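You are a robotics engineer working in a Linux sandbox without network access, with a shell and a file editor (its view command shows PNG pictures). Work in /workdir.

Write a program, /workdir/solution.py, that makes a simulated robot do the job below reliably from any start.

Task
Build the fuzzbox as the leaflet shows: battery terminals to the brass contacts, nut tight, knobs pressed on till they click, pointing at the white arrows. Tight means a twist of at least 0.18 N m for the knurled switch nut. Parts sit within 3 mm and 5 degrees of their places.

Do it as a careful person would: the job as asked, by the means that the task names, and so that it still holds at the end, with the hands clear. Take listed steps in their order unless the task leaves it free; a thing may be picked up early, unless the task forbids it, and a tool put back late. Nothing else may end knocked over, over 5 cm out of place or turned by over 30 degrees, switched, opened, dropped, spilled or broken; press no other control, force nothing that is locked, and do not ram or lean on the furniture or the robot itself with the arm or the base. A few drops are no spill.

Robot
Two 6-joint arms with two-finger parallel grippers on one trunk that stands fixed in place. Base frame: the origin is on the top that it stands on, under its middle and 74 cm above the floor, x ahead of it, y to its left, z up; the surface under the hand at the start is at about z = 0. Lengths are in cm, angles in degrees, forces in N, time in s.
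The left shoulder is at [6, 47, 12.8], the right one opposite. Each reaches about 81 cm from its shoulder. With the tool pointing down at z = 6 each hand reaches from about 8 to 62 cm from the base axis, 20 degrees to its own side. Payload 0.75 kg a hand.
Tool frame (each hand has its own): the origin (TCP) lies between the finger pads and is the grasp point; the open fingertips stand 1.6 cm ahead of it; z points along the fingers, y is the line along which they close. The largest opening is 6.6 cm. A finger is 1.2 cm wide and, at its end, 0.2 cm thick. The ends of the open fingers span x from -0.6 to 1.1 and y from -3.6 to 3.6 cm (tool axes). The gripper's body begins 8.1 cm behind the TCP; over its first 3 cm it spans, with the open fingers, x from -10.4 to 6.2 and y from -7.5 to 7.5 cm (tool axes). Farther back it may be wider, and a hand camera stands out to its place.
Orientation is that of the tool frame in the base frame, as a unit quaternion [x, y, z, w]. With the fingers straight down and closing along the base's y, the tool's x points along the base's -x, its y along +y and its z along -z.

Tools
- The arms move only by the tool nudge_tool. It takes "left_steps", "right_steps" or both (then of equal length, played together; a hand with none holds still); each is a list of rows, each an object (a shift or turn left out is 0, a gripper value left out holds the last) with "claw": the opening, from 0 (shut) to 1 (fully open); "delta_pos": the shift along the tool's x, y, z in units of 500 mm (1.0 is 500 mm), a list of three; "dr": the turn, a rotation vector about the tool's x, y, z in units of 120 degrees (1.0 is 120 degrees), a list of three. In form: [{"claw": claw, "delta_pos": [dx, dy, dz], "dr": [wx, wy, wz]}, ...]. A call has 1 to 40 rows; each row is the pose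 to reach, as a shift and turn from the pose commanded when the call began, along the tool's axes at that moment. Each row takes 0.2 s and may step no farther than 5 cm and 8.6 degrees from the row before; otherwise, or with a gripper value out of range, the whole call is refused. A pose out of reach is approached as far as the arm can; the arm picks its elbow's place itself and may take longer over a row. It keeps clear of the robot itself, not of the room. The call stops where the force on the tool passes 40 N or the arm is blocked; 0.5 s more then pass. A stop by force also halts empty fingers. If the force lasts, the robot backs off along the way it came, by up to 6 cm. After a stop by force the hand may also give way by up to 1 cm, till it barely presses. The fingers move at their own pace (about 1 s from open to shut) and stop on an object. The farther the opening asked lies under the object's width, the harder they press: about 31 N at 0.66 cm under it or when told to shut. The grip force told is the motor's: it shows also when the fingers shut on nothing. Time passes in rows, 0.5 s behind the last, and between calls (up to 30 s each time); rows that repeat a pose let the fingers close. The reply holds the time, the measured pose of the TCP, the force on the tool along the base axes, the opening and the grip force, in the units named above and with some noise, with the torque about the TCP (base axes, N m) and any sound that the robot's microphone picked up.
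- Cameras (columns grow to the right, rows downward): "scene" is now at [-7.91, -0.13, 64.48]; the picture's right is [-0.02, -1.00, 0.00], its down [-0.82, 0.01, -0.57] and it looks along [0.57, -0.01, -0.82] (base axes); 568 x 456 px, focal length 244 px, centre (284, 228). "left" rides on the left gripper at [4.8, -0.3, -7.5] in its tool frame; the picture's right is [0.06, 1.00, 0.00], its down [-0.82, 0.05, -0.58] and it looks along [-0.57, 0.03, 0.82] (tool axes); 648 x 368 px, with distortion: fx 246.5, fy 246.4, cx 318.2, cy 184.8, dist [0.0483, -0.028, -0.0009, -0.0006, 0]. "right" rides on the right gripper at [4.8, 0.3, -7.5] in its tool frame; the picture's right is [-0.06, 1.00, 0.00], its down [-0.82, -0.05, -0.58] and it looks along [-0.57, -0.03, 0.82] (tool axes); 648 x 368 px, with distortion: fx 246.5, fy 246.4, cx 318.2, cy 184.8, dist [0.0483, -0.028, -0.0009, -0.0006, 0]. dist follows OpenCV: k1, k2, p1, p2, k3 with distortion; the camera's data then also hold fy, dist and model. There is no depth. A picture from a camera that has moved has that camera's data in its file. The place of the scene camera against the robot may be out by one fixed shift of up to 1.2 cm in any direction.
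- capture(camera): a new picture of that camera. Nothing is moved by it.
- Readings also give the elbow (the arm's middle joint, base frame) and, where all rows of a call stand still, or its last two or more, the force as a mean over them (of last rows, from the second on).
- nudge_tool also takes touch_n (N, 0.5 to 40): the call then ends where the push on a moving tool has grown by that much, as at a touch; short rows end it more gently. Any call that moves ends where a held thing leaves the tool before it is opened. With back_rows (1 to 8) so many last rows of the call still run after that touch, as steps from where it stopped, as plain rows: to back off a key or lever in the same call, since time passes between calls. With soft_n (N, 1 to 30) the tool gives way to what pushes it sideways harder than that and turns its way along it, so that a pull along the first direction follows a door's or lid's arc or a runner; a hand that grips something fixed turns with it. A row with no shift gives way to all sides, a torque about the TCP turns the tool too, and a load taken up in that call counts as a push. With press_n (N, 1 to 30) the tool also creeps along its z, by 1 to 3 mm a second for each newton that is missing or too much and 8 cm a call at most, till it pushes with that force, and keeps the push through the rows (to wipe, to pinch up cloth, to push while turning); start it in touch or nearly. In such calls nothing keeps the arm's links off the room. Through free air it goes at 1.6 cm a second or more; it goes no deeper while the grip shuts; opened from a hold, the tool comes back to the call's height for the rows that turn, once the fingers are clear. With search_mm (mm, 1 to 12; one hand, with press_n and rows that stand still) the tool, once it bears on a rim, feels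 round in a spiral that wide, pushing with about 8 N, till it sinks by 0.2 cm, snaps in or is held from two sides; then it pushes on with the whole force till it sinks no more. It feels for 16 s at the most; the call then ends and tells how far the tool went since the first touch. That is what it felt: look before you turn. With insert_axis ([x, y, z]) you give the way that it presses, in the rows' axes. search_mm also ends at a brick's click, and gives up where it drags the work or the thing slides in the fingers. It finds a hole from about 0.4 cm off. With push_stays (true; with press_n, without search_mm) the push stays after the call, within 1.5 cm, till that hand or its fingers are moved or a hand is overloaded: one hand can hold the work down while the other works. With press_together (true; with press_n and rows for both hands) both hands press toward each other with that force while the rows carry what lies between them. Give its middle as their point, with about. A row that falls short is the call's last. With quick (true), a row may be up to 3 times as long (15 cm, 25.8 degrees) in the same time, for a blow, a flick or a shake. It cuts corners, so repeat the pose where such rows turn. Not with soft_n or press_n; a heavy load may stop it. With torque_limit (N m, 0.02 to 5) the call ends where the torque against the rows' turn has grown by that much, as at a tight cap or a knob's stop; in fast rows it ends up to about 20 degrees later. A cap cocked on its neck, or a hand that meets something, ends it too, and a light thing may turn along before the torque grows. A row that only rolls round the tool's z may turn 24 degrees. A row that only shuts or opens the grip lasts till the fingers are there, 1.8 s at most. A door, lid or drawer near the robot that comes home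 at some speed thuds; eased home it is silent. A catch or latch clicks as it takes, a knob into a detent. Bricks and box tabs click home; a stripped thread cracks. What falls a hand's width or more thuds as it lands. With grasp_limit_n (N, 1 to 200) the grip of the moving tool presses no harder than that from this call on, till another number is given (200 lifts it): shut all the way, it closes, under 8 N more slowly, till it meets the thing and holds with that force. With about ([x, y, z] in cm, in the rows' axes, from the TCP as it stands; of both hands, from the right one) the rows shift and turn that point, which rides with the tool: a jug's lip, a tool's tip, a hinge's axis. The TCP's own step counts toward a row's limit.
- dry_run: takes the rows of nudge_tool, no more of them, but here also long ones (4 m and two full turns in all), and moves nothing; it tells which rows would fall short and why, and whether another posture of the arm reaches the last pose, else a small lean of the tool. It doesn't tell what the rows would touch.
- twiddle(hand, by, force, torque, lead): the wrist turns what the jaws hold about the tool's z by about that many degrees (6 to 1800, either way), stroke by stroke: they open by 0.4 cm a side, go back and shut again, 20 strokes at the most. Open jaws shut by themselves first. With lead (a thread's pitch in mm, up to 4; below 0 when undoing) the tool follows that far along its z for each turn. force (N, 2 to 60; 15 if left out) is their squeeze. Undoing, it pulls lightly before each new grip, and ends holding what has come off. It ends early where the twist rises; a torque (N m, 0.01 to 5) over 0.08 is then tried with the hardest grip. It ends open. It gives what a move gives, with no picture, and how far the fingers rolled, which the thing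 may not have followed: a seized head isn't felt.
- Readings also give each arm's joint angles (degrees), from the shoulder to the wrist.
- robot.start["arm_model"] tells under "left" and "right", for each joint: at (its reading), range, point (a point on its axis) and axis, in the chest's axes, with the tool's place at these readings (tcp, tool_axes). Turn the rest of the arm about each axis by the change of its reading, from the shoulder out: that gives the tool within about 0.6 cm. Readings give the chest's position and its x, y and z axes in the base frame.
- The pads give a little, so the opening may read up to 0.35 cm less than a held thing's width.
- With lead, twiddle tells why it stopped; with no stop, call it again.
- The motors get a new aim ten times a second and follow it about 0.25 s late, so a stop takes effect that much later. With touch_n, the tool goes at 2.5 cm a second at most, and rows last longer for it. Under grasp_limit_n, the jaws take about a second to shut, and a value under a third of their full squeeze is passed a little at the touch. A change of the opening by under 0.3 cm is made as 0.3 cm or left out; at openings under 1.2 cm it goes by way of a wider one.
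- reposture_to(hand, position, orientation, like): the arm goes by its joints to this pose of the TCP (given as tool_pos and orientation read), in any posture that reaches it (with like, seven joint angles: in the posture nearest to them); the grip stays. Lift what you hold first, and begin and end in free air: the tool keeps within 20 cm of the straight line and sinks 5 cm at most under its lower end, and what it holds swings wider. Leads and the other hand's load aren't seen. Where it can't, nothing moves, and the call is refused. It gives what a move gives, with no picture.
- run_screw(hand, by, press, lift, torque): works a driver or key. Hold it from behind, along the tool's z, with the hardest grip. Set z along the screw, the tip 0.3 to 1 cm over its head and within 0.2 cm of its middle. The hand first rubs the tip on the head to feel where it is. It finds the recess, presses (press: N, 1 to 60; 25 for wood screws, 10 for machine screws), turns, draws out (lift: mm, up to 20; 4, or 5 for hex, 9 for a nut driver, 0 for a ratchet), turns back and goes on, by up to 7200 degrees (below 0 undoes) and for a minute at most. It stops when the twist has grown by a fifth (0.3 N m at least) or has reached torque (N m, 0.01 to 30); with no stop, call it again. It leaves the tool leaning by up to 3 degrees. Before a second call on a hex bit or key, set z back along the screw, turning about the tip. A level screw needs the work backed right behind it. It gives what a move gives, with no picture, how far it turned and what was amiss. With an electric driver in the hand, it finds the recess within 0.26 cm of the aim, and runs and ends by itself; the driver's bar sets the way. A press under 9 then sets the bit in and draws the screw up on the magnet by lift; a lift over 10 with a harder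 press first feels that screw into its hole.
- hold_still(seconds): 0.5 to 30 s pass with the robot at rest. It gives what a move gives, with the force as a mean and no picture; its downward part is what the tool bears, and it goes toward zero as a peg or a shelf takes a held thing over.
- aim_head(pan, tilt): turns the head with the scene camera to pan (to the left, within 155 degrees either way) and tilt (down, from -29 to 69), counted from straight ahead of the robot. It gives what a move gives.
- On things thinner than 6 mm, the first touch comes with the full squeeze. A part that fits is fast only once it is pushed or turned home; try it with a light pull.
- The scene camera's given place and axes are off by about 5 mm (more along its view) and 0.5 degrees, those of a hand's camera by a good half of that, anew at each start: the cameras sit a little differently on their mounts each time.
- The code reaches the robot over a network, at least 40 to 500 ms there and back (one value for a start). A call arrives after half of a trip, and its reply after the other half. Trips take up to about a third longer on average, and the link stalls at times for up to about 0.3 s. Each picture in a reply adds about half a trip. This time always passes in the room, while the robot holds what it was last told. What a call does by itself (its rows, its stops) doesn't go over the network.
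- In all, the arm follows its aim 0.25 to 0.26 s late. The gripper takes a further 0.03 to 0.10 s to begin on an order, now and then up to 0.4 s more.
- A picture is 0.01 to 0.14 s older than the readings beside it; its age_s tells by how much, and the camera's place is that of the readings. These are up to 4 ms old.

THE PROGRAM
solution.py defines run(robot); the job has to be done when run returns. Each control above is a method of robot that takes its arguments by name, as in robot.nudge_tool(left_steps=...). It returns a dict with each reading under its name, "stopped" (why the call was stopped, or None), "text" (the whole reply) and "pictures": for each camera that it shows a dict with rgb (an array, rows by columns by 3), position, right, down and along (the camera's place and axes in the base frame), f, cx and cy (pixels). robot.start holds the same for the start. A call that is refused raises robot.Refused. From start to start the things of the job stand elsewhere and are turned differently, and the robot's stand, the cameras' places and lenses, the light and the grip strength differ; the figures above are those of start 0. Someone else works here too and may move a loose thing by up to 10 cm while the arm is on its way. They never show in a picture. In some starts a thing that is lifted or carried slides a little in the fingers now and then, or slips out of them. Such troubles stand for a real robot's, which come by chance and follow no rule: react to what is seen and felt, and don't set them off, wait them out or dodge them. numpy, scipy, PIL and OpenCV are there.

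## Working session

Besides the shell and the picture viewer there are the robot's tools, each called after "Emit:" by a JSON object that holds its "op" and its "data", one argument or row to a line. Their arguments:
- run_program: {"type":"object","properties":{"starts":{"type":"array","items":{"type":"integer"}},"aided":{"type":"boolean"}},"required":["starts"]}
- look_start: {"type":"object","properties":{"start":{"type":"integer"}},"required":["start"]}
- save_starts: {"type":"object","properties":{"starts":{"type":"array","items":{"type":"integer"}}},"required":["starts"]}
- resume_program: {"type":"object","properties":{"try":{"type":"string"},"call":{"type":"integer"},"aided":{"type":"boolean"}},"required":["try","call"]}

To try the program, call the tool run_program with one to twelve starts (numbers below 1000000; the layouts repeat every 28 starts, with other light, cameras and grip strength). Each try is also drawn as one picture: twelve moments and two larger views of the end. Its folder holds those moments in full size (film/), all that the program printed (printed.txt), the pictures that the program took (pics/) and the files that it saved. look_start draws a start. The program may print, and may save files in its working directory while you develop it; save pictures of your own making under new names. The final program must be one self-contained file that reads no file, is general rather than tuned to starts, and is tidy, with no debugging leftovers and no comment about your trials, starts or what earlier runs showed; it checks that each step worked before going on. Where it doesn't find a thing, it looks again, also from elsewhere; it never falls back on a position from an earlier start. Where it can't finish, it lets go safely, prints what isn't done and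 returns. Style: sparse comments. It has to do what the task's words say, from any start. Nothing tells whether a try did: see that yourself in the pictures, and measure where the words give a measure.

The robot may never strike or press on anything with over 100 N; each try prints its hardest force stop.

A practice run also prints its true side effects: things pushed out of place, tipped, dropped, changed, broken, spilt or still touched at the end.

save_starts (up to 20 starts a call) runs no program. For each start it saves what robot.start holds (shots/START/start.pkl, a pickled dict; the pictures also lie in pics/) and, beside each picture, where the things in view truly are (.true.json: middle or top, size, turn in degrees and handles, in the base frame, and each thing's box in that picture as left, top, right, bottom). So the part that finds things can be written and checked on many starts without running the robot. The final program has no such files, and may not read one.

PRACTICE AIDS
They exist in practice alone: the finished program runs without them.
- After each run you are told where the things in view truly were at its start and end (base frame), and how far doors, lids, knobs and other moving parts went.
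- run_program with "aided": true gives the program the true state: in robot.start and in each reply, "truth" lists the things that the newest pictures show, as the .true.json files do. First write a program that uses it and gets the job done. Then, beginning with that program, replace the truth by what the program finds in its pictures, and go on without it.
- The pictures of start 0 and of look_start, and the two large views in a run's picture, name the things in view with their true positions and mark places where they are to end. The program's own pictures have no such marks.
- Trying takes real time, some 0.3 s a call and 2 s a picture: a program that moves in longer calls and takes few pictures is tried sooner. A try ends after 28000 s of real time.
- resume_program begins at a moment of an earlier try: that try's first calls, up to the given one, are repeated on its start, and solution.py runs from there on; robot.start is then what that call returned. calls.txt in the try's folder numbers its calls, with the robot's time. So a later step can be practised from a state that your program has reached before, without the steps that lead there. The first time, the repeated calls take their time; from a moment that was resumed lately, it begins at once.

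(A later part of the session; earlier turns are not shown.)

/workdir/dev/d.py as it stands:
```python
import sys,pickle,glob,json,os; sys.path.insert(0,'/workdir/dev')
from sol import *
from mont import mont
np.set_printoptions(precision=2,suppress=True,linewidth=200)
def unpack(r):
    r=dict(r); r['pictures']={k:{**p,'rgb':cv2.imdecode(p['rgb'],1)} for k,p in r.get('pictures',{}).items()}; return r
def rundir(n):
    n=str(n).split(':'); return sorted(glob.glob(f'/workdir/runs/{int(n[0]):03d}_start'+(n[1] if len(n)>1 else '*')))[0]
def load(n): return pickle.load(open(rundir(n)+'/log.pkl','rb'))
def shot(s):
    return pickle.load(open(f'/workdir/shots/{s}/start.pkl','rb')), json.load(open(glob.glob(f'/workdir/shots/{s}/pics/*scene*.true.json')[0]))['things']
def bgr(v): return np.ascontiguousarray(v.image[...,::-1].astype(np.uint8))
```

Emit:
{"op": "run_program", "data": {
  "starts": [12,13,14,15,16,17,18,19,20,21,22,23]
}}

```text
start 12: the program ran to its end; ended at 768 s after 384 calls; force stops 0; side effects: none; picture: runs/055_start12/film.png
truly, at the start (base frame, cm): yellow pedal battery middle [41.5, 17.3, 2.0], turned 110.0 degrees; fuzz circuit board middle [26.5, -17.0, 3.6], turned -90.0 degrees; orange pedal cover middle [24.7, 19.1, 2.8], turned -169.0 degrees; knurled switch nut middle [38.5, 10.0, 1.7], turned -90.0 degrees; black pedal knob middle [40.9, -3.4, 2.0], turned 127.0 degrees; black pedal knob middle [38.8, -10.1, 2.0], turned 175.0 degrees; black pedal knob middle [40.3, -15.8, 2.0], turned -123.0 degrees; pedal base middle [27.5, 4.0, 4.1], turned -90.0 degrees; pedal parts board middle [34.0, 4.0, 1.1], turned -90.0 degrees; fuzzbox leaflet middle [59.3, 6.5, 13.3], turned -88.0 degrees
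truly, at the end (base frame, cm): orange pedal cover middle [26.9, 3.6, 3.4], turned -92.0 degrees; knurled switch nut middle [26.7, -1.9, 5.7], turned -146.0 degrees; black pedal knob middle [27.0, 9.3, 6.1], turned -93.0 degrees; black pedal knob middle [26.9, 5.9, 6.1], turned -90.0 degrees; black pedal knob middle [26.7, 2.5, 6.1], turned -92.0 degrees; teal t-shirt middle [59.2, -34.8, 4.4], its own corners (two of the hem, then the upper outer ends) [[49.8, -35.6, 0.3], [60.2, -32.9, 0.2], [51.1, -47.6, 1.2], [52.3, -28.8, 0.1]], the middle of its top edge [70.2, -38.0, 0.5], 12% lying open; pedal base middle [26.8, 3.7, 4.1], turned -92.0 degrees; pedal parts board middle [34.0, 4.0, 1.1], turned -90.0 degrees; fuzzbox leaflet middle [59.3, 6.5, 13.3], turned -88.0 degrees
DROP battery 0.25 [30.43  8.94; injected: the held thing left ; DONE

start 13: the program ran to its end; ended at 720 s after 408 calls; force stops 0; side effects: none; picture: runs/055_start13/film.png
truly, at the start (base frame, cm): yellow pedal battery middle [38.4, 16.8, 2.0], turned 163.0 degrees; fuzz circuit board middle [21.5, -17.0, 3.6], turned -90.0 degrees; orange pedal cover middle [29.2, 26.7, 2.8], turned 175.0 degrees; knurled switch nut middle [29.6, 10.5, 1.7], turned 130.0 degrees; black pedal knob middle [35.8, -3.0, 2.0], turned 121.0 degrees; black pedal knob middle [32.5, -7.8, 2.0], turned -105.0 degrees; black pedal knob middle [37.6, -11.2, 2.0], turned 7.0 degrees; pedal base middle [22.5, 4.0, 4.1], turned -90.0 degrees; pedal parts board middle [29.0, 4.0, 1.1], turned -90.0 degrees; fuzzbox leaflet middle [53.8, 3.3, 13.3], turned -90.0 degrees
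truly, at the end (base frame, cm): orange pedal cover middle [21.9, 3.8, 3.4], turned -95.0 degrees; knurled switch nut middle [21.4, -1.8, 5.7], turned 17.0 degrees; black pedal knob middle [22.3, 9.4, 6.1], turned -95.0 degrees; black pedal knob middle [22.0, 6.0, 6.1], turned -95.0 degrees; black pedal knob middle [21.7, 2.6, 6.1], turned -96.0 degrees; teal t-shirt middle [54.2, -34.8, 4.4], its own corners (two of the hem, then the upper outer ends) [[44.8, -35.5, 0.3], [55.2, -32.9, 0.2], [46.1, -47.6, 1.2], [47.3, -28.8, 0.1]], the middle of its top edge [65.2, -38.0, 0.5], 12% lying open; pedal parts board middle [29.0, 4.0, 1.1], turned -90.0 degrees; pedal base middle [21.9, 3.8, 4.1], turned -95.0 degrees; fuzzbox leaflet middle [53.8, 3.3, 13.3], turned -90.0 degrees; rubber stamp middle [42.0, 77.0, 17.2], turned -90.0 degrees
DROP circuit board 0.5 [26.49 ; injected: the held thing left ; the circuit board is not where; stopped in row 8 (right hand):; DONE

start 14: the program ran to its end; ended at 612 s after 382 calls; force stops 0; side effects: none; picture: runs/055_start14/film.png
truly, at the start (base frame, cm): yellow pedal battery middle [36.7, 21.8, 2.0], turned -78.0 degrees; fuzz circuit board middle [26.5, -17.0, 3.6], turned -90.0 degrees; orange pedal cover middle [27.5, 24.5, 2.8], turned -94.0 degrees; knurled switch nut middle [37.8, 14.1, 1.7], turned 151.0 degrees; black pedal knob middle [43.2, -2.4, 2.0], turned -87.0 degrees; black pedal knob middle [36.6, -5.8, 2.0], turned 100.0 degrees; black pedal knob middle [43.5, -17.8, 2.0], turned -128.0 degrees; pedal base middle [27.5, 4.0, 4.1], turned -90.0 degrees; pedal parts board middle [34.0, 4.0, 1.1], turned -90.0 degrees; fuzzbox leaflet middle [59.8, -1.5, 13.3], turned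 -92.0 degrees
truly, at the end (base frame, cm): orange pedal cover middle [27.0, 4.5, 3.4], turned -91.0 degrees; knurled switch nut middle [27.0, -1.1, 5.7], turned 92.0 degrees; black pedal knob middle [27.1, 10.1, 6.1], turned -92.0 degrees; black pedal knob middle [27.0, 6.7, 6.1], turned -91.0 degrees; black pedal knob middle [27.0, 3.3, 6.1], turned -91.0 degrees; pedal base middle [27.0, 4.5, 4.1], turned -91.0 degrees; teal t-shirt middle [59.2, -34.8, 4.4], its own corners (two of the hem, then the upper outer ends) [[49.8, -35.6, 0.3], [60.2, -32.9, 0.2], [51.1, -47.6, 1.2], [52.3, -28.8, 0.1]], the middle of its top edge [70.2, -38.0, 0.5], 12% lying open; pedal parts board middle [34.0, 4.0, 1.1], turned -90.0 degrees
the battery is not where it wa; DROP cover 0.05 [28.03  4.55  ; injected: the held thing left ; DONE

start 15: the program ran to its end; ended at 612 s after 410 calls; force stops 1, the hardest at 41 N; side effects: none; picture: runs/055_start15/film.png
truly, at the start (base frame, cm): yellow pedal battery middle [41.2, 21.3, 2.0], turned 55.0 degrees; fuzz circuit board middle [26.5, -17.0, 3.6], turned -90.0 degrees; orange pedal cover middle [38.1, 30.6, 2.8], turned 14.0 degrees; knurled switch nut middle [40.5, 13.4, 1.7], turned 14.0 degrees; black pedal knob middle [43.1, -5.2, 2.0], turned 27.0 degrees; black pedal knob middle [37.5, -7.8, 2.0], turned -105.0 degrees; black pedal knob middle [41.6, -11.4, 2.0], turned 161.0 degrees; pedal base middle [27.5, 4.0, 4.1], turned -90.0 degrees; pedal parts board middle [34.0, 4.0, 1.1], turned -90.0 degrees; fuzzbox leaflet middle [60.4, 5.1, 13.3], turned -90.0 degrees; teal t-shirt middle [59.2, -34.8, 4.4], its own corners (two of the hem, then the upper outer ends) [[49.8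, -35.6, 0.3], [60.2, -32.9, 0.2], [51.1, -47.6, 1.2], [52.3, -28.8, 0.1]], the middle of its top edge [70.2, -38.0, 0.5], 12% lying open
truly, at the end (base frame, cm): orange pedal cover middle [26.9, 3.8, 3.4], turned -95.0 degrees; knurled switch nut middle [26.4, -1.8, 5.7], turned -69.0 degrees; black pedal knob middle [27.5, 9.3, 6.1], turned -95.0 degrees; black pedal knob middle [27.1, 5.9, 6.1], turned -96.0 degrees; black pedal knob middle [26.8, 2.5, 6.1], turned -94.0 degrees; teal t-shirt middle [59.2, -34.8, 4.4], its own corners (two of the hem, then the upper outer ends) [[49.8, -35.6, 0.3], [60.2, -32.9, 0.2], [51.1, -47.6, 1.2], [52.3, -28.8, 0.1]], the middle of its top edge [70.2, -38.0, 0.5], 12% lying open; pedal base middle [26.9, 3.7, 4.1], turned -95.0 degrees; pedal parts board middle [34.0, 4.0, 1.1], turned -90.0 degrees
DROP nut 0.5 [31.93  4.38  8.2; injected: the held thing left ; DONE

start 16: the program ran to its end; ended at 3474 s after 1227 calls; force stops 0; side effects: none; picture: runs/055_start16/film.png
truly, at the start (base frame, cm): yellow pedal battery middle [39.7, 28.5, 2.0], turned -114.0 degrees; fuzz circuit board middle [26.5, -17.0, 3.6], turned -90.0 degrees; orange pedal cover middle [18.7, 14.0, 2.5], turned 88.0 degrees; knurled switch nut middle [42.7, 17.2, 1.7], turned 163.0 degrees; black pedal knob middle [37.5, -2.0, 2.0], turned -65.0 degrees; black pedal knob middle [37.5, -7.8, 2.0], turned -105.0 degrees; black pedal knob middle [39.9, -13.2, 2.0], turned 26.0 degrees; pedal base middle [27.5, 4.0, 4.1], turned -90.0 degrees; pedal parts board middle [34.0, 4.0, 1.1], turned -90.0 degrees; fuzzbox leaflet middle [59.4, 1.2, 13.3], turned -90.0 degrees
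truly, at the end (base frame, cm): orange pedal cover middle [29.3, 4.4, 3.4], turned -68.0 degrees; knurled switch nut middle [31.4, -0.7, 5.7], turned 148.0 degrees; black pedal knob middle [27.2, 9.6, 6.1], turned -96.0 degrees; black pedal knob middle [28.4, 6.4, 6.1], turned -70.0 degrees; teal t-shirt middle [59.2, -34.7, 4.4], its own corners (two of the hem, then the upper outer ends) [[49.8, -35.5, 0.3], [60.2, -32.9, 0.2], [51.1, -47.6, 1.2], [52.3, -28.8, 0.1]], the middle of its top edge [70.2, -37.9, 0.5], 12% lying open; pedal base middle [29.2, 4.4, 4.1], turned -68.0 degrees; pedal parts board middle [34.0, 4.0, 1.1], turned -90.0 degrees
DROP knob 0.4 [30.82  5.94  7.; injected: the held thing left ; the right hand can't get to lo; the knob is not in sight; the knob is not in sight; the knob is not in sight; the knob is not in sight; the knob is not in sight; the knob is not in sight; the knob is not in sight; GAVEUP the knob is not in sigh

start 17: the program ran to its end; ended at 870 s after 475 calls; force stops 0; side effects: none; picture: runs/055_start17/film.png
truly, at the start (base frame, cm): yellow pedal battery middle [30.9, 22.1, 2.0], turned -120.0 degrees; fuzz circuit board middle [21.5, -17.0, 3.6], turned -90.0 degrees; orange pedal cover middle [22.5, 24.5, 2.8], turned -94.0 degrees; knurled switch nut middle [37.9, 13.5, 1.7], turned 105.0 degrees; black pedal knob middle [36.3, -3.1, 2.0], turned -72.0 degrees; black pedal knob middle [36.7, -10.5, 2.0], turned -87.0 degrees; black pedal knob middle [33.5, -16.4, 2.0], turned 104.0 degrees; pedal parts board middle [29.0, 4.0, 1.1], turned -90.0 degrees; pedal base middle [22.5, 4.0, 4.1], turned -90.0 degrees; fuzzbox leaflet middle [54.9, 3.9, 13.3], turned -91.0 degrees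; teal t-shirt middle [54.2, -34.7, 4.4], its own corners (two of the hem, then the upper outer ends) [[44.8, -35.5, 0.3], [55.2, -32.9, 0.2], [46.1, -47.6, 1.2], [47.3, -28.8, 0.1]], the middle of its top edge [65.2, -37.9, 0.5], 12% lying open
truly, at the end (base frame, cm): fuzz circuit board middle [22.2, 5.9, 5.0], turned -94.0 degrees; orange pedal cover middle [22.0, 4.0, 3.4], turned -94.0 degrees; knurled switch nut middle [21.7, -1.7, 5.7], turned 125.0 degrees; black pedal knob middle [22.4, 9.6, 6.1], turned -94.0 degrees; black pedal knob middle [22.2, 6.2, 6.1], turned -93.0 degrees; black pedal knob middle [21.9, 2.8, 6.1], turned -94.0 degrees; teal t-shirt middle [54.2, -34.7, 4.4], its own corners (two of the hem, then the upper outer ends) [[44.8, -35.5, 0.3], [55.2, -32.9, 0.2], [46.1, -47.6, 1.2], [47.3, -28.8, 0.1]], the middle of its top edge [65.2, -37.9, 0.5], 12% lying open; pedal parts board middle [29.0, 4.0, 1.1], turned -90.0 degrees; pedal base middle [22.1, 3.9, 4.1], turned -94.0 degrees; fuzzbox leaflet middle [54.9, 3.9, 13.3], turned -91.0 degrees; rubber stamp middle [42.0, 77.0, 17.2], turned -90.0 degrees
DROP knob 0.0 [22.25  9.72  7.; injected: the held thing left ; TURN kno l w2 50>38 t178>90 go; TURN kno l w2 35>41 t91>15 goa; DONE

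start 18: the program ran to its end; ended at 587 s after 373 calls; force stops 0; side effects: none; picture: runs/055_start18/film.png
truly, at the start (base frame, cm): yellow pedal battery middle [37.1, 23.0, 2.0], turned 139.0 degrees; fuzz circuit board middle [21.5, -17.0, 3.6], turned -90.0 degrees; orange pedal cover middle [25.2, 25.7, 2.8], turned -95.0 degrees; knurled switch nut middle [33.9, 11.8, 1.7], turned -110.0 degrees; black pedal knob middle [36.0, -3.7, 2.0], turned 53.0 degrees; black pedal knob middle [32.5, -7.8, 2.0], turned -105.0 degrees; black pedal knob middle [38.0, -13.9, 2.0], turned 134.0 degrees; pedal parts board middle [29.0, 4.0, 1.1], turned -90.0 degrees; pedal base middle [22.5, 4.0, 4.1], turned -90.0 degrees; fuzzbox leaflet middle [54.7, 4.9, 13.3], turned -92.0 degrees; teal t-shirt middle [54.2, -34.8, 4.4], its own corners (two of the hem, then the upper outer ends) [[44.8, -35.5, 0.3], [55.2, -32.9, 0.2], [46.1, -47.6, 1.2], [47.3, -28.8, 0.1]], the middle of its top edge [65.2, -38.0, 0.5], 12% lying open
truly, at the end (base frame, cm): fuzz circuit board middle [22.2, 5.7, 5.0], turned -93.0 degrees; orange pedal cover middle [22.1, 3.8, 3.4], turned -93.0 degrees; knurled switch nut middle [21.8, -1.8, 5.7], turned 172.0 degrees; black pedal knob middle [22.4, 9.3, 6.1], turned -93.0 degrees; black pedal knob middle [22.2, 6.0, 6.1], turned -92.0 degrees; black pedal knob middle [22.1, 2.6, 6.1], turned -94.0 degrees; teal t-shirt middle [54.2, -34.8, 4.4], its own corners (two of the hem, then the upper outer ends) [[44.8, -35.5, 0.3], [55.2, -32.9, 0.2], [46.1, -47.6, 1.2], [47.3, -28.8, 0.1]], the middle of its top edge [65.2, -38.0, 0.5], 12% lying open; pedal parts board middle [29.0, 4.0, 1.1], turned -90.0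 degrees; pedal base middle [22.1, 3.8, 4.1], turned -93.0 degrees; fuzzbox leaflet middle [54.7, 4.9, 13.3], turned -92.0 degrees
DROP battery 0.8 [33.88 18.89 ; injected: the held thing left ; DONE

start 19: the program ran to its end; ended at 649 s after 356 calls; force stops 0; side effects: none; picture: runs/055_start19/film.png
truly, at the start (base frame, cm): yellow pedal battery middle [38.0, 16.0, 2.0], turned -108.0 degrees; fuzz circuit board middle [26.5, -17.0, 3.6], turned -90.0 degrees; orange pedal cover middle [31.5, 29.7, 2.8], turned 176.0 degrees; knurled switch nut middle [43.2, 13.6, 1.7], turned -5.0 degrees; black pedal knob middle [36.8, -3.2, 2.0], turned 125.0 degrees; black pedal knob middle [37.5, -7.8, 2.0], turned -105.0 degrees; black pedal knob middle [34.6, -16.4, 2.0], turned -16.0 degrees; pedal base middle [27.5, 4.0, 4.1], turned -90.0 degrees; pedal parts board middle [34.0, 4.0, 1.1], turned -90.0 degrees; fuzzbox leaflet middle [59.2, 7.5, 13.3], turned -90.0 degrees; teal t-shirt middle [59.2, -34.8, 4.4], its own corners (two of the hem, then the upper outer ends) [[49.8, -35.6, 0.3], [60.2, -32.9, 0.2], [51.1, -47.6, 1.2], [52.3, -28.8, 0.1]], the middle of its top edge [70.2, -38.0, 0.5], 12% lying open
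truly, at the end (base frame, cm): fuzz circuit board middle [27.0, 5.7, 5.0], turned -95.0 degrees; orange pedal cover middle [26.9, 3.8, 3.4], turned -95.0 degrees; knurled switch nut middle [26.4, -1.8, 5.7], turned 25.0 degrees; black pedal knob middle [27.3, 9.3, 6.1], turned -94.0 degrees; black pedal knob middle [27.0, 6.0, 6.1], turned -94.0 degrees; black pedal knob middle [26.7, 2.6, 6.1], turned -95.0 degrees; teal t-shirt middle [59.2, -34.8, 4.4], its own corners (two of the hem, then the upper outer ends) [[49.8, -35.6, 0.3], [60.2, -32.9, 0.2], [51.1, -47.6, 1.2], [52.3, -28.8, 0.1]], the middle of its top edge [70.2, -38.0, 0.5], 12% lying open; pedal base middle [26.9, 3.8, 4.1], turned -95.0 degrees; pedal parts board middle [34.0, 4.0, 1.1], turned -90.0 degrees; fuzzbox leaflet middle [59.2, 7.5, 13.3], turned -90.0 degrees
DROP circuit board 0.0 [27.38 ; injected: the held thing left ; DONE

start 20: the program ran to its end; ended at 553 s after 335 calls; force stops 0; side effects: none; picture: runs/055_start20/film.png
truly, at the start (base frame, cm): yellow pedal battery middle [42.9, 24.5, 2.0], turned 22.0 degrees; fuzz circuit board middle [26.5, -17.0, 3.6], turned -90.0 degrees; orange pedal cover middle [29.7, 26.3, 2.8], turned -75.0 degrees; knurled switch nut middle [41.5, 15.4, 1.7], turned 118.0 degrees; black pedal knob middle [41.2, -3.2, 2.0], turned -26.0 degrees; black pedal knob middle [35.2, -7.4, 2.0], turned -7.0 degrees; black pedal knob middle [43.5, -15.4, 2.0], turned 123.0 degrees; pedal base middle [27.5, 4.0, 4.1], turned -90.0 degrees; pedal parts board middle [34.0, 4.0, 1.1], turned -90.0 degrees; fuzzbox leaflet middle [59.5, 1.6, 13.3], turned -89.0 degrees
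truly, at the end (base frame, cm): fuzz circuit board middle [27.4, 5.9, 5.0], turned -91.0 degrees; orange pedal cover middle [27.4, 4.0, 3.4], turned -91.0 degrees; knurled switch nut middle [27.2, -1.6, 5.7], turned 72.0 degrees; black pedal knob middle [27.5, 9.6, 6.1], turned -92.0 degrees; black pedal knob middle [27.4, 6.2, 6.1], turned -89.0 degrees; black pedal knob middle [27.4, 2.8, 6.1], turned -91.0 degrees; teal t-shirt middle [59.2, -34.7, 4.4], its own corners (two of the hem, then the upper outer ends) [[49.8, -35.5, 0.3], [60.2, -32.9, 0.2], [51.1, -47.6, 1.2], [52.3, -28.8, 0.1]], the middle of its top edge [70.2, -37.9, 0.5], 12% lying open; pedal base middle [27.3, 4.0, 4.1], turned -91.0 degrees; pedal parts board middle [34.0, 4.0, 1.1], turned -90.0 degrees
DROP cover 0.5 [23.88 13.19  8; injected: the held thing left ; DONE

start 21: the program ran to its end; ended at 633 s after 396 calls; force stops 0; side effects: none; picture: runs/055_start21/film.png
truly, at the start (base frame, cm): yellow pedal battery middle [42.9, 23.0, 2.0], turned 87.0 degrees; fuzz circuit board middle [26.5, -17.0, 3.6], turned -90.0 degrees; orange pedal cover middle [27.5, 24.5, 2.8], turned -94.0 degrees; knurled switch nut middle [40.4, 16.7, 1.7], turned 100.0 degrees; black pedal knob middle [37.5, -2.0, 2.0], turned -65.0 degrees; black pedal knob middle [35.9, -10.1, 2.0], turned 140.0 degrees; black pedal knob middle [38.1, -17.5, 2.0], turned 59.0 degrees; pedal base middle [27.5, 4.0, 4.1], turned -90.0 degrees; pedal parts board middle [34.0, 4.0, 1.1], turned -90.0 degrees; fuzzbox leaflet middle [60.7, 3.4, 13.3], turned -90.0 degrees; teal t-shirt middle [59.2, -34.8, 4.4], its own corners (two of the hem, then the upper outer ends) [[49.8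, -35.6, 0.3], [60.2, -32.9, 0.2], [51.1, -47.6, 1.2], [52.3, -28.8, 0.1]], the middle of its top edge [70.2, -38.0, 0.5], 12% lying open
truly, at the end (base frame, cm): orange pedal cover middle [27.1, 3.9, 3.4], turned -94.0 degrees; knurled switch nut middle [26.7, -1.7, 5.7], turned 54.0 degrees; black pedal knob middle [27.5, 9.5, 6.1], turned -95.0 degrees; black pedal knob middle [27.3, 6.1, 6.1], turned -92.0 degrees; black pedal knob middle [27.0, 2.7, 6.1], turned -95.0 degrees; pedal base middle [27.1, 3.8, 4.1], turned -94.0 degrees; teal t-shirt middle [59.2, -34.8, 4.4], its own corners (two of the hem, then the upper outer ends) [[49.8, -35.6, 0.3], [60.2, -32.9, 0.2], [51.1, -47.6, 1.2], [52.3, -28.8, 0.1]], the middle of its top edge [70.2, -38.0, 0.5], 12% lying open; pedal parts board middle [34.0, 4.0, 1.1], turned -90.0 degrees
DROP nut 0.0 [27.32 -1.33  7.9; injected: the held thing left ; DONE

start 22: the program ran to its end; ended at 570 s after 368 calls; force stops 0; side effects: none; picture: runs/055_start22/film.png
truly, at the start (base frame, cm): yellow pedal battery middle [39.7, 29.5, 2.0], turned 72.0 degrees; fuzz circuit board middle [26.5, -17.0, 3.6], turned -90.0 degrees; orange pedal cover middle [29.1, 31.4, 2.8], turned 99.0 degrees; knurled switch nut middle [36.8, 20.0, 1.7], turned 88.0 degrees; black pedal knob middle [37.5, -2.0, 2.0], turned -65.0 degrees; black pedal knob middle [42.8, -7.8, 2.0], turned -158.0 degrees; black pedal knob middle [41.5, -12.5, 2.0], turned -64.0 degrees; pedal base middle [27.5, 4.0, 4.1], turned -90.0 degrees; pedal parts board middle [34.0, 4.0, 1.1], turned -90.0 degrees; fuzzbox leaflet middle [59.5, -0.4, 13.3], turned -89.0 degrees; teal t-shirt middle [59.2, -34.8, 4.4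], its own corners (two of the hem, then the upper outer ends) [[49.8, -35.6, 0.3], [60.2, -32.9, 0.2], [51.1, -47.6, 1.2], [52.3, -28.8, 0.1]], the middle of its top edge [70.2, -38.0, 0.5], 12% lying open
truly, at the end (base frame, cm): orange pedal cover middle [26.9, 3.9, 3.4], turned -94.0 degrees; knurled switch nut middle [26.5, -1.7, 5.7], turned -17.0 degrees; black pedal knob middle [27.3, 9.4, 6.1], turned -93.0 degrees; black pedal knob middle [27.1, 6.0, 6.1], turned -92.0 degrees; black pedal knob middle [26.9, 2.6, 6.1], turned -93.0 degrees; teal t-shirt middle [59.2, -34.8, 4.4], its own corners (two of the hem, then the upper outer ends) [[49.8, -35.6, 0.3], [60.2, -32.9, 0.2], [51.1, -47.6, 1.2], [52.3, -28.8, 0.1]], the middle of its top edge [70.2, -38.0, 0.5], 12% lying open; pedal base middle [27.0, 3.8, 4.1], turned -95.0 degrees; pedal parts board middle [34.0, 4.0, 1.1], turned -90.0 degrees
DROP cover 0.25 [20.41  5.85  ; injected: the held thing left ; DONE

start 23: the program ran to its end; ended at 666 s after 382 calls; force stops 0; side effects: none; picture: runs/055_start23/film.png
truly, at the start (base frame, cm): yellow pedal battery middle [43.4, 16.4, 2.0], turned 99.0 degrees; fuzz circuit board middle [26.5, -17.0, 3.6], turned -90.0 degrees; orange pedal cover middle [33.8, 31.9, 2.8], turned -121.0 degrees; knurled switch nut middle [38.5, 10.0, 1.7], turned -90.0 degrees; black pedal knob middle [37.5, -2.0, 2.0], turned -65.0 degrees; black pedal knob middle [36.5, -7.0, 2.0], turned 68.0 degrees; black pedal knob middle [39.8, -17.6, 2.0], turned -12.0 degrees; pedal base middle [27.5, 4.0, 4.1], turned -90.0 degrees; pedal parts board middle [34.0, 4.0, 1.1], turned -90.0 degrees; fuzzbox leaflet middle [59.6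, 7.6, 13.3], turned -92.0 degrees
truly, at the end (base frame, cm): orange pedal cover middle [26.6, 4.1, 3.4], turned -93.0 degrees; knurled switch nut middle [26.3, -1.4, 5.7], turned -146.0 degrees; black pedal knob middle [26.8, 9.7, 6.1], turned -92.0 degrees; black pedal knob middle [26.7, 6.4, 6.1], turned -94.0 degrees; black pedal knob middle [26.6, 3.0, 6.1], turned -94.0 degrees; pedal base middle [26.6, 4.2, 4.1], turned -93.0 degrees; teal t-shirt middle [59.2, -34.8, 4.4], its own corners (two of the hem, then the upper outer ends) [[49.8, -35.6, 0.3], [60.2, -32.9, 0.2], [51.1, -47.6, 1.2], [52.3, -28.8, 0.1]], the middle of its top edge [70.2, -38.0, 0.5], 12% lying open; pedal parts board middle [34.0, 4.0, 1.1], turned -90.0 degrees; fuzzbox leaflet middle [59.6, 7.6, 13.3], turned -92.0 degrees
DROP circuit board 0.22 [23.67; injected: the held thing left ; DONE
```

```bash
cd /workdir; grep -n -E "DROP|trouble|EXAMINE|TURN|CHECKPOINT|MISS|LOWER" runs/055_start16/dev.txt | cut -c1-200 | head -90
```

```text
24:CHECKPOINT a call 25 base [27.76  3.92  1.39] -90.8
53:LOWER battery True off [0.   0.05 0.42 0.52 0.4  0.39]
59:MISS battery [-0.04  0.03  0.53 -0.01  1.85  0.09]
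60:CHECKPOINT bat call 49 base [27.77  3.95  1.33] -90.9
73:MISS battery [-0.05  0.    0.25 -0.46  0.24  0.39]
74:CHECKPOINT home call 60 base [27.78  3.94  1.33] -90.9
106:LOWER circuit board True off [-0.05  0.03  0.14  0.08  0.14  0.07]
113:MISS circuit board [-0.    0.02  0.01  0.03  0.02  0.04]
114:CHECKPOINT cir call 87 base [27.84  3.92  1.34] -90.8
149:LOWER cover True off [ 0.16  0.02  0.09 -0.09 -0.29 -0.12]
156:MISS cover [ 0.01  0.    0.01 -0.03 -0.01 -0.01]
157:CHECKPOINT cov call 115 base [27.92  3.75  1.32] -91.0
186:LOWER nut True off [-0.09 -0.05 -0.12 -0.05  0.2  -0.19]
192:MISS nut [ 0.06 -0.08  0.16 -0.86 -0.25 -0.19]
193:CHECKPOINT nut call 140 base [27.88  3.74  1.32] -91.3
284:MISS nut [  0.01   0.01  -0.38   0.01   0.14 139.48]
285:CHECKPOINT tight call 229 base [27.61  3.6   1.34] -94.2
298:DROP knob 0.4 [30.82  5.94  7.28] None
300:trouble: injected: the held thing left the tool
315:EXAMINE knob True [37.68 -8.05  1.11] yaw -105 up [0.01 0.01 1.  ]
344:LOWER knob True off [ 0.08  0.02  0.35 -0.14 -1.31 -0.01]
366:MISS knob [ 0.13 -0.06  0.04  0.32 -2.57 -0.19]
367:CHECKPOINT k0 call 294 base [27.58  3.74  1.27] -94.0
380:EXAMINE knob True [ 39.99 -13.45   1.13] yaw 25 up [-0.02  0.03  1.  ]
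408:LOWER knob True off [-0.05 -0.01  0.7  -0.07 -0.51 -0.5 ]
430:MISS knob [ 0.08 -0.06  0.17 -0.55 -1.35 -1.65]
431:CHECKPOINT k1 call 344 base [27.47  3.74  1.26] -94.3
444:EXAMINE knob False [32.75  0.68  2.1 ] yaw 16 up [ 0.   -1.   -0.02]
450:EXAMINE knob False [ 24.23 -13.66   2.96] yaw 121 up [-0.3   0.6  -0.74]
457:EXAMINE knob False [ 26.29 -20.92   1.85] yaw 94 up [-0.09 -0.74  0.66]
464:EXAMINE knob True [27.91  9.4   5.13] yaw -95 up [0.01 0.04 1.  ]
482:trouble: the right hand can't get to look at [27. 32.  5.]
502:EXAMINE knob False [32.02 -0.33  7.88] yaw 145 up [-0.07 -0.72 -0.69]
510:EXAMINE knob False [27.76  6.07  8.2 ] yaw -62 up [ 0.25 -0.9  -0.36]
514:EXAMINE knob False [27.15  9.65  6.93] yaw -10 up [-0.06  0.92 -0.39]
519:EXAMINE knob False [25.38 36.81 11.12] yaw -176 up [ 0.77 -0.59 -0.25]
523:EXAMINE knob False [35.82 34.14  1.61] yaw 86 up [ 0.   -1.   -0.02]
528:EXAMINE knob False [28.28 10.18  5.86] yaw 140 up [-0.41 -0.83  0.39]
532:EXAMINE knob False [47.3  31.94  2.81] yaw 66 up [ 0.01  0.   -1.  ]
538:EXAMINE knob False [30.39 25.96  6.99] yaw 83 up [-0.29 -0.59 -0.76]
544:EXAMINE knob False [27.71  9.43  6.69] yaw -83 up [ 0.01 -0.02 -1.  ]
549:EXAMINE knob False [27.98 10.34  6.16] yaw 129 up [-0.55 -0.82 -0.14]
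555:EXAMINE knob False [ 24.07 -13.     2.1 ] yaw -97 up [-0.85 -0.52 -0.01]
560:trouble: the knob is not in sight
574:EXAMINE knob False [31.78 -0.83  7.25] yaw 152 up [-0.37 -0.74 -0.56]
582:EXAMINE knob False [27.99  5.72  8.5 ] yaw -42 up [ 0.77 -0.33 -0.54]
586:EXAMINE knob False [28.07  7.71  6.19] yaw 5 up [ 0.45 -0.85  0.26]
591:EXAMINE knob False [26.48 34.4   9.66] yaw -2 up [ 0.85 -0.5  -0.16]
595:EXAMINE knob False [34.69 35.27  1.67] yaw 92 up [-0.59  0.8  -0.1 ]
600:EXAMINE knob False [47.31 31.26  2.81] yaw 67 up [ 0.01  0.01 -1.  ]
604:EXAMINE knob False [27.75  9.49  5.21] yaw 73 up [-0.02  0.25  0.97]
610:EXAMINE knob False [27.12 28.11  7.57] yaw 33 up [-0.88 -0.45 -0.13]
616:EXAMINE knob False [27.74  9.51  5.09] yaw -97 up [0.04 0.04 1.  ]
621:EXAMINE knob False [27.91 10.33  6.37] yaw 139 up [-0.56 -0.81 -0.18]
627:EXAMINE knob False [ 25.45 -13.97   1.68] yaw 109 up [-0.37 -0.45  0.81]
632:trouble: the knob is not in sight
646:EXAMINE knob False [31.61 -0.92  7.  ] yaw -119 up [ 0.84 -0.15 -0.52]
654:EXAMINE knob False [29.2   5.59  7.82] yaw 46 up [ 0.78 -0.63  0.05]
658:EXAMINE knob False [27.13  7.92  6.25] yaw -176 up [-0.42  0.9  -0.04]
663:EXAMINE knob False [25.29 35.49 10.89] yaw -10 up [ 0.93 -0.36  0.13]
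667:EXAMINE knob False [35.82 34.16  1.61] yaw 87 up [ 0.   -1.   -0.02]
672:EXAMINE knob False [27.9   9.61  6.7 ] yaw 86 up [ 0.06 -0.06 -1.  ]
676:EXAMINE knob False [47.43 32.52  1.03] yaw -179 up [-0.82 -0.57 -0.03]
682:EXAMINE knob False [29.09 26.39  6.75] yaw 61 up [-0.46  0.73 -0.51]
688:EXAMINE knob False [27.76  9.48  6.74] yaw 98 up [-0.   -0.08 -1.  ]
693:EXAMINE knob False [27.8   9.61  5.5 ] yaw 90 up [-0.2  -0.22  0.96]
699:EXAMINE knob False [ 24.13 -13.61   2.13] yaw -89 up [ 0.44 -0.9  -0.06]
704:trouble: the knob is not in sight
718:EXAMINE knob False [32.   -0.28  7.92] yaw 155 up [ 0.22 -0.74 -0.63]
726:EXAMINE knob False [28.08  6.65  7.85] yaw -173 up [-0.98 -0.19 -0.03]
730:EXAMINE knob False [25.13 28.12 11.35] yaw -82 up [-0.05 -0.17  0.98]
735:EXAMINE knob False [26.51 36.22 10.15] yaw 174 up [-0.44 -0.69 -0.58]
739:EXAMINE knob False [34.3  35.38  1.02] yaw -95 up [ 0. -1. -0.]
744:EXAMINE knob False [28.29 10.22  6.  ] yaw -49 up [0.45 0.89 0.07]
748:EXAMINE knob False [47.35 31.28  2.8 ] yaw 66 up [ 0.01 -0.02 -1.  ]
756:EXAMINE knob False [26.99  9.33  6.72] yaw -127 up [ 0.09 -0.79 -0.6 ]
760:EXAMINE knob False [27.78  9.41  6.75] yaw -100 up [-0.01  0.11 -0.99]
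765:EXAMINE knob False [27.48  9.69  7.2 ] yaw -73 up [ 0.13 -0.08 -0.99]
771:EXAMINE knob False [ 25.81 -14.25   2.1 ] yaw 86 up [-0.43 -0.9   0.01]
776:trouble: the knob is not in sight
790:EXAMINE knob False [31.68  0.21  7.71] yaw 178 up [-0.2  -0.91 -0.36]
798:EXAMINE knob False [28.34  5.48  8.84] yaw -25 up [ 0.3  -0.61 -0.73]
802:EXAMINE knob False [24.73 29.11 12.01] yaw -148 up [-0.09 -0.3  -0.95]
807:EXAMINE knob False [27.02 36.06  9.5 ] yaw -130 up [-0.96 -0.05  0.28]
811:EXAMINE knob False [35.82 34.13  1.6 ] yaw 86 up [-0. -1.  0.]
816:EXAMINE knob False [28.06 10.28  6.25] yaw 148 up [-0.37 -0.92 -0.1 ]
820:EXAMINE knob False [47.56 30.94  1.03] yaw 4 up [-0.17 -0.98 -0.02]
828:EXAMINE knob False [27.86  8.79  5.54] yaw -99 up [0.15 0.64 0.75]
832:EXAMINE knob False [27.78  9.43  5.22] yaw 80 up [ 0.11 -0.02  0.99]
837:EXAMINE knob False [27.49  9.64  7.14] yaw -97 up [-0.01 -0.09 -1.  ]
```

View /workdir/runs/055_start16/film.png

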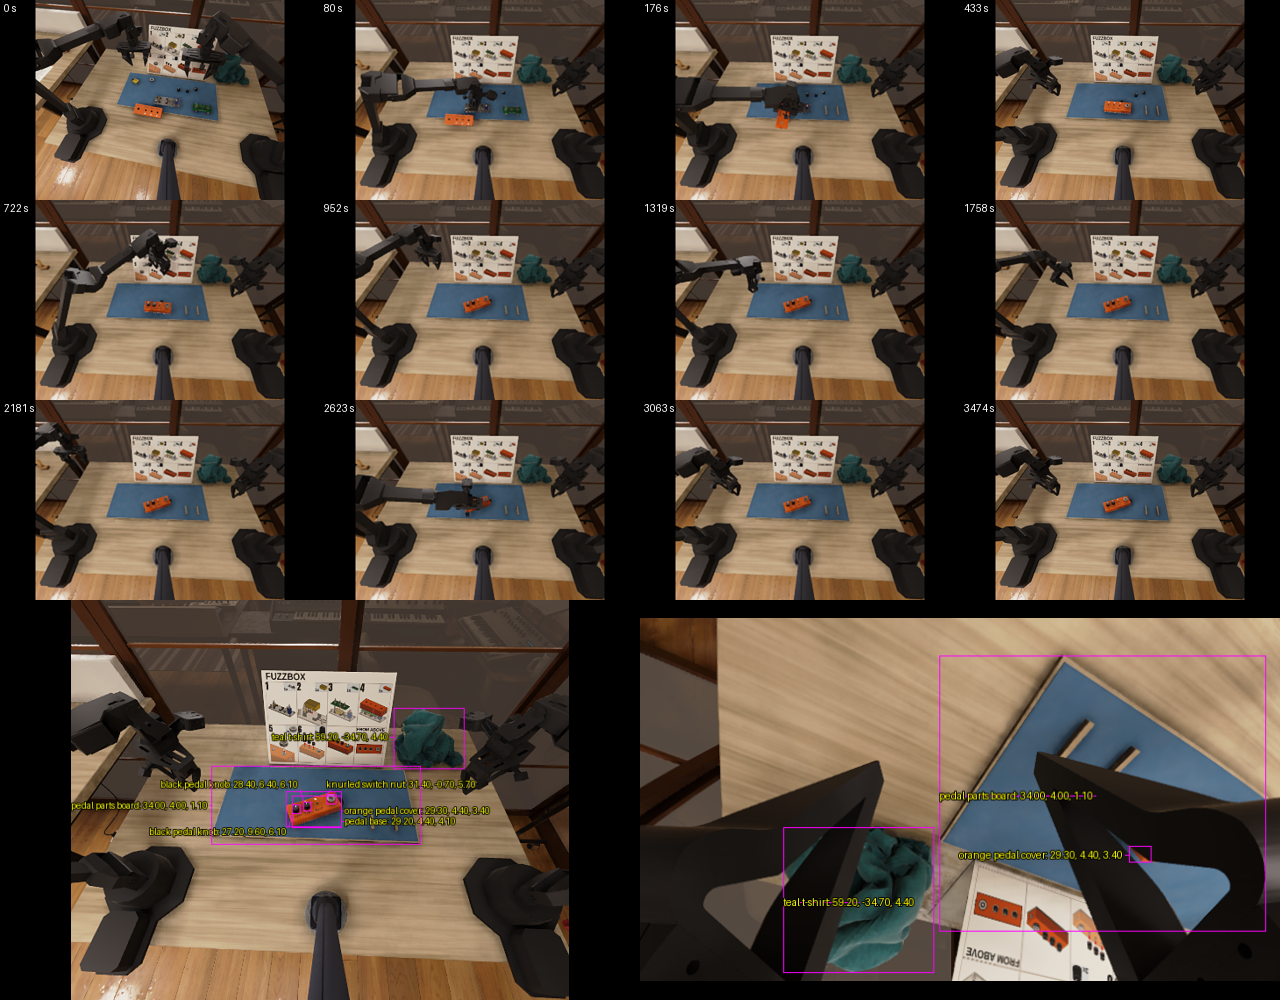

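```bash
cd /workdir && sed -n '296,316p;431,483p' runs/055_start16/dev.txt | cut -c1-170; cat dev/multi.py | head -40; cat tmp/sg.py
```

```text
  [240] right knob ok  n=47 sh=1.00 su=1.3 [-0.03  0.02 -0.13 -1.33 -2.71 -0.08]
  hold knob pad at [-0.04  0.03  0.24] up [-0.2   0.   -0.98]
DROP knob 0.4 [30.82  5.94  7.28] None
[242] t=414.6 R  [28.13  9.36 10.  ] y55 err [ 2.74 -3.22 -0.24] [-1.5  0.2  8.2] f [-2.3 -6.  -1.2] w 0.0   
trouble: injected: the held thing left the tool
[245] R RESYNC [ 27.05 -35.    19.89]
[245] t=421.3 R  [ 27. -35.  20.] y30 err [ 0.05 -0.   -0.11] [-0.2  0.   0.1] f [ 0.1 -0.3 -0.4] w 0.0   
[246] t=424.4 L  [28.92  9.76 14.77] y30 err [-0.1  -0.04  0.  ] [ 0.2  0.  -0.1] f [-3.3  5.3 -1.9] w 0.0   
[247] L grip 6.6 -> 6.61 f [ 1.9 -4.2  1.4]  
  [248] left cover ok  n=195 sh=0.98 su=1.3 [-0.01 -0.14  0.05 -0.06 -0.01 -0.01]
  [248] left knob BAD n=14 sh=0.32 su=3.1 [ 0.28  0.59  0.51 -7.75  3.19  5.41]
[249] t=429.1 L  [28.92  8.76 14.77] y-30 err [-0.04  0.05 -0.12] [ 0.5 -0.  -0.4] f [-3.4  6.2 -2.1] w 6.61   
  [250] left cover ok  n=134 sh=0.97 su=1.0 [-0.04 -0.02  0.06 -0.01 -0.01 -0.11]
  [250] left knob BAD n=15 sh=0.33 su=2.4 [-0.07  0.58  0.3  -6.34 -1.38  0.31]
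[251] t=432.4 L  [27. 35. 20.] y-30 err [-0.19  0.01 -0.01] [-0.2 -0.3 -0.2] f [ 4.1 -2.6  1.4] w 6.61   
[254] t=439.0 R  [39.31 -7.1   9.64] y-100 err [-0.1   0.03  0.1 ] [ 0.  -0.1  0.2] f [-6.3 -9.  -1.1] w 0.0   
[255] R grip 6.6 -> 6.61 f [4.5 6.  0.9]  
[258] t=449.1 R  [39.53 -9.56  9.42] y100 err [0.09 0.07 0.09] [-0. -0.  0.] f [-3.3 -2.4  0.2] w 6.61   
[260] t=453.6 R  [37.31 -7.7   9.42] y0 err [ 0.06  0.01 -0.02] [-0.2 -0.3  0.3] f [-3.9 -6.  -0.4] w 6.61   
EXAMINE knob True [37.68 -8.05  1.11] yaw -105 up [0.01 0.01 1.  ]
[262] t=465.4 R  [37.73 -7.87  5.84] y60 err [ 0.08 -0.   -0.04] [-0.2 -0.  -0.2] f [-4.2 -5.1 -0.5] w 3.3   
CHECKPOINT k1 call 344 base [27.47  3.74  1.26] -94.3
[345] t=600.8 R  [ 27. -35.  20.] y30 err [0.06 0.23 0.28] [ 0.2 -0.3  0.1] f [3.6 2.5 1.3] w 3.33   
[346] t=604.4 L  [28.24  3.04 14.76] y30 err [-0.07  0.12 -0.07] [0.3 0.2 0.1] f [-3.8  8.  -1.3] w 6.61   
  [347] left cover ok  n=192 sh=0.96 su=0.6 [ 0.02 -0.01  0.03  0.01  0.03  0.09]
  [347] left knob BAD n=14 sh=0.29 su=3.0 [ 0.38  0.63  0.42 -6.96 -1.18  4.57]
[348] t=607.9 L  [28.24  2.04 14.76] y-30 err [ 0.02  0.03 -0.04] [-0.   0.1  0. ] f [-3.8  8.2 -1.9] w 6.61   
  [349] left cover ok  n=178 sh=0.99 su=0.6 [ 0.01  0.01 -0.    0.    0.   -0.18]
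  [349] left knob BAD n=12 sh=0.29 su=2.4 [-0.02  0.54  0.5  -5.98 -3.09  0.69]
[350] t=611.5 L  [27. 35. 20.] y-30 err [ 0.14 -0.01  0.37] [ 0.  -0.2 -0.2] f [ 5.3 -3.   1.3] w 6.61   
[352] t=615.7 L  [33.59  1.91 20.12] y-59 err [ 0.03  0.1  -0.25] [0.2 0.3 0. ] f [-4.8  8.6 -3.6] w 6.61   
[354] t=619.1 L  [32.73  3.26  9.42] y-100 err [-0.02  0.02 -0.08] [0.  0.  0.2] f [ 1.6 -1.9  2.4] w 6.61   
[357] t=628.2 L  [32.51  0.8   9.64] y100 err [-0.04 -0.01 -0.28] [ 0.4  0.1 -0.1] f [-5.   9.5 -2.2] w 6.61   
[359] t=633.2 L  [30.51  1.4   9.42] y0 err [ 0.01 -0.08 -0.28] [-0.   0.3 -0.1] f [ 0.6 -2.6  2.1] w 6.61   
EXAMINE knob False [32.75  0.68  2.1 ] yaw 16 up [ 0.   -1.   -0.02]
[361] t=645.5 L  [27. 35. 20.] y-30 err [-0.03 -0.02 -0.11] [ 0.1 -0.2 -0.3] f [ 3.7 -2.2  1.4] w 6.61   
[363] t=652.1 R  [ 28.13 -11.34   9.42] y-100 err [0.07 0.04 0.04] [-0.1 -0.   0. ] f [-3.4 -6.6 -1.1] w 3.33   
[364] R grip 6.6 -> 6.61 f [ 0.3  1.1 -1.2]  
[367] t=661.6 R  [ 28.13 -15.06   9.42] y100 err [0.07 0.08 0.07] [ 0.3 -0.3 -0.1] f [-3.7 -3.  -0.7] w 6.61   
[369] t=666.0 R  [ 25.91 -13.2    9.42] y0 err [-0.   -0.07  0.12] [ 0.1 -0.  -0.1] f [-0.9 -5.5 -1.3] w 6.61   
EXAMINE knob False [ 24.23 -13.66   2.96] yaw 121 up [-0.3   0.6  -0.74]
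[371] t=677.2 R  [ 27. -35.  20.] y30 err [-0.   -0.06  0.07] [ 0.1  0.  -0. ] f [ 1.5  0.5 -3. ] w 6.61   
[372] t=681.6 L  [23.5  -1.92 19.26] y-70 err [0.05 0.08 0.11] [-0.2  0.1  0.1] f [-3.6 10.9 -4.8] w 6.61   
[374] t=686.0 L  [27. 35. 20.] y-30 err [ 0.06  0.01 -0.01] [ 0.3 -0.1 -0.1] f [ 5.1 -3.3  0.7] w 6.61   
[376] t=692.5 R  [ 28.73 -18.14   9.42] y-100 err [0.09 0.03 0.  ] [-0.1  0.1  0. ] f [-3.2 -5.2 -1.2] w 6.61   
[379] t=700.7 R  [ 28.73 -21.86   9.42] y100 err [-0.02 -0.02  0.08] [ 0.2  0.  -0.1] f [-3.5 -2.6  0. ] w 6.61   
[381] t=705.2 R  [ 26.51 -20.     9.42] y0 err [-0.16 -0.    0.  ] [-0.2 -0.3 -0. ] f [-1.8 -4.5 -0.9] w 6.61   
EXAMINE knob False [ 26.29 -20.92   1.85] yaw 94 up [-0.09 -0.74  0.66]
[383] t=717.0 R  [ 27. -35.  20.] y30 err [0.03 0.02 0.26] [-0.  -0.2 -0.1] f [ 0.5  0.5 -3.8] w 6.61   
[384] t=721.6 L  [41.81  2.06 20.12] y-51 err [-0.09  0.04  0.15] [ 0.2  0.1 -0.3] f [-7.6 10.3 -5.2] w 6.61   
[386] t=725.1 L  [36.74 16.5  19.26] y-45 err [0.22 0.03 0.14] [-0.2 -0.2  0. ] f [ 4.5 -4.9  1.3] w 6.61   
[388] t=729.4 L  [27.53 13.46  9.42] y-100 err [-0.06 -0.03  0.25] [-0.1  0.   0.1] f [ 0.9 -0.8  2.5] w 6.61   
[391] t=738.1 L  [27.53  9.74  9.42] y100 err [ 0.04 -0.11  0.08] [-0.1 -0.1  0. ] f [ 0.3 -1.2  3. ] w 6.61   
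[393] t=743.0 L  [25.31 11.6   9.42] y0 err [ 0.02  0.15 -0.2 ] [ 0.2 -0.2  0.4] f [ 0.5 -0.8  1.6] w 6.61   
EXAMINE knob True [27.91  9.4   5.13] yaw -95 up [0.01 0.04 1.  ]
[395] t=756.2 L  [27.77  9.08  9.83] y-80 err [-0.06  0.07  0.1 ] [-0.1  0.  -0.1] f [-3.4  5.  -2. ] w 3.3   
  [396] left knob ok  n=44 sh=0.94 su=2.7 [-0.05 -0.11  0.25 -2.24  0.63 -0.11]
[397] t=757.6 L  [27.89  9.1   9.16] y-81 err [ 0.05  0.07 -0.  ] [-0.2  0.2 -0.1] f [-3.7  5.9 -1.9] w 3.3   
[398] t=758.8 Ls [27.89  9.1   8.56] y-81 err [-0.07 -0.02 -0.02] [ 0.1  0.1 -0. ] f [ 0.6 -0.5  1.6] w 3.3   
[399] t=759.9 Ls [27.9   9.1   7.46] y-81 err [0.01 0.   0.05] [-0.   0.   0.2] f [ 0.4 -1.   2.4] w 3.3   
  [400] left knob ok  n=46 sh=0.96 su=1.3 [-0.    0.03  0.05 -0.37 -0.29 -0.32]
[401] L grip 0.0 -> 1.85 f [ 0.3 -0.4 -0.2]  
[402] t=763.4 L  [27.89  9.13  9.46] y-80 err [-0.06  0.03 -0.61] [0.8 0.6 0.2] f [ 0.  -0.7 -8.4] w 1.85   
  [403] left knob ok  n=26 sh=1.00 su=2.6 [-0.03  0.01 -0.15 -0.99  7.44 -2.84]
  hold knob pad at [-0.12 -0.03  0.15] up [-0.13 -0.01 -0.99]
[404] t=765.5 L  [27.45  2.46 10.53] y-77 err [-0.02  0.12 -0.35] [ 0.9  0.3 -0. ] f [-3.1 10.2 -3.2] w 1.82 off [-0.16 -0.04  2.76 -0.34  0.84 -0.04]  
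  [405] left knob ok  n=32 sh=0.89 su=5.4 [-0.23 -0.06  0.05 -2.73 12.61 -5.53]
  hold knob pad at [-0.13 -0.02  0.13] up [-0.34 -0.04 -0.94]
  [405] left cover BAD n=36 sh=0.27 su=3.7 [ 0.16 -0.38  0.04 -0.26 -0.16 -0.  ]
  [405] left cover BAD n=34 sh=0.27 su=1.4 [ 0.19 -0.4  -0.   -0.04 -0.02  0.78]
  [405] left cover BAD n=35 sh=0.21 su=1.9 [ 1.9  -0.37 -0.01 -0.01 -0.02  1.27]
[406] t=770.6 L  [27. 35. 12.] y-30 err [-0.22  0.01 -0.23] [ 0.1  0.2 -0.3] f [ 3.9 -4.4 -5.8] w 1.82   
trouble: the right hand can't get to look at [27. 32.  5.]
[409] t=776.1 L  [27.87  9.69 10.16] y-74 err [-0.02  0.25  0.01] [0.1 0.  0.1] f [-1.5  4.9  3. ] w 1.79   
"""multi.py [-s S] [-k x0 y0 x1 y1] [-c C] [-p] run:start/n ..."""
import sys; sys.path.insert(0,'/workdir/dev')
from d import *
import argparse
a=argparse.ArgumentParser(); a.add_argument('n',nargs='+'); a.add_argument('-c',type=int,default=3); a.add_argument('-s',type=float,default=1.); a.add_argument('-k',type=int,nargs=4); a.add_argument('-p',action='store_true'); a=a.parse_args()
ims=[]; Ls={}
for w in a.n:
    r,n=w.split('/'); n=int(n); L=Ls.setdefault(r,None) or load(r); Ls[r]=L
    e=[e for e in L if e.get('n',0)>=n and e['name']=='capture'][0]; n=e['n']; w=f'{r}/{n}'; im=list(unpack(e['reply'])['pictures'].values())[0]['rgb'][...,::-1]
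    im=cv2.resize(np.ascontiguousarray(im),None,fx=a.s,fy=a.s,interpolation=cv2.INTER_CUBIC)
    for f in L:
        if f.get('n')==n and f.get('kind')=='fit' and not a.p:
            for p,h in zip(f['uv'],f['found']): cv2.circle(im,tuple(np.round(((p+.5)*a.s-.5)*16).astype(int)),12,(0,255,0) if h else (0,0,255),-1,cv2.LINE_AA,4)
    if a.k: im=im[int(a.k[1]*a.s):int(a.k[3]*a.s),int(a.k[0]*a.s):int(a.k[2]*a.s)].copy()
    cv2.putText(im,w,(5,18),0,.6,(0,255,255),2); ims.append(im)
mont(ims,a.c)
import sys; sys.path.insert(0,'/workdir/dev')
from d import *
parts=kit(Belief())
for a in sys.argv[1:]:
    r,idx,ns=a.split('/'); L=load(r); part=parts[int(idx)]
    pl=Plan(View([unpack(e['reply']) for e in L if e['name']=='capture' and e['args']['camera']=='scene'][-1]['pictures']['scene']),2.2); ground=lambda p:MAT_Z*pl.mat[tuple(np.moveaxis(pl.cells(p[...,:2]),-1,0))]
    for n in map(int,ns.split(',')):
        i=[i for i,e in enumerate(L) if e['name']=='capture' and e['n']>=n][0]; v=View(list(unpack(L[i]['reply'])['pictures'].values())[0]); v.T=L[i+1]['cam']; v.hide_fingers(L[i+1]['hand'],L[i+1]['opening'])
        al=[e for e in L[:i] if 'all' in e][-1]['all']; others=[(p.model,T) for p,T in zip(parts,al) if T is not None and p is not part]
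        print(a,n,sightings(part,v,others,ground).round(1).tolist(),flush=True)
```

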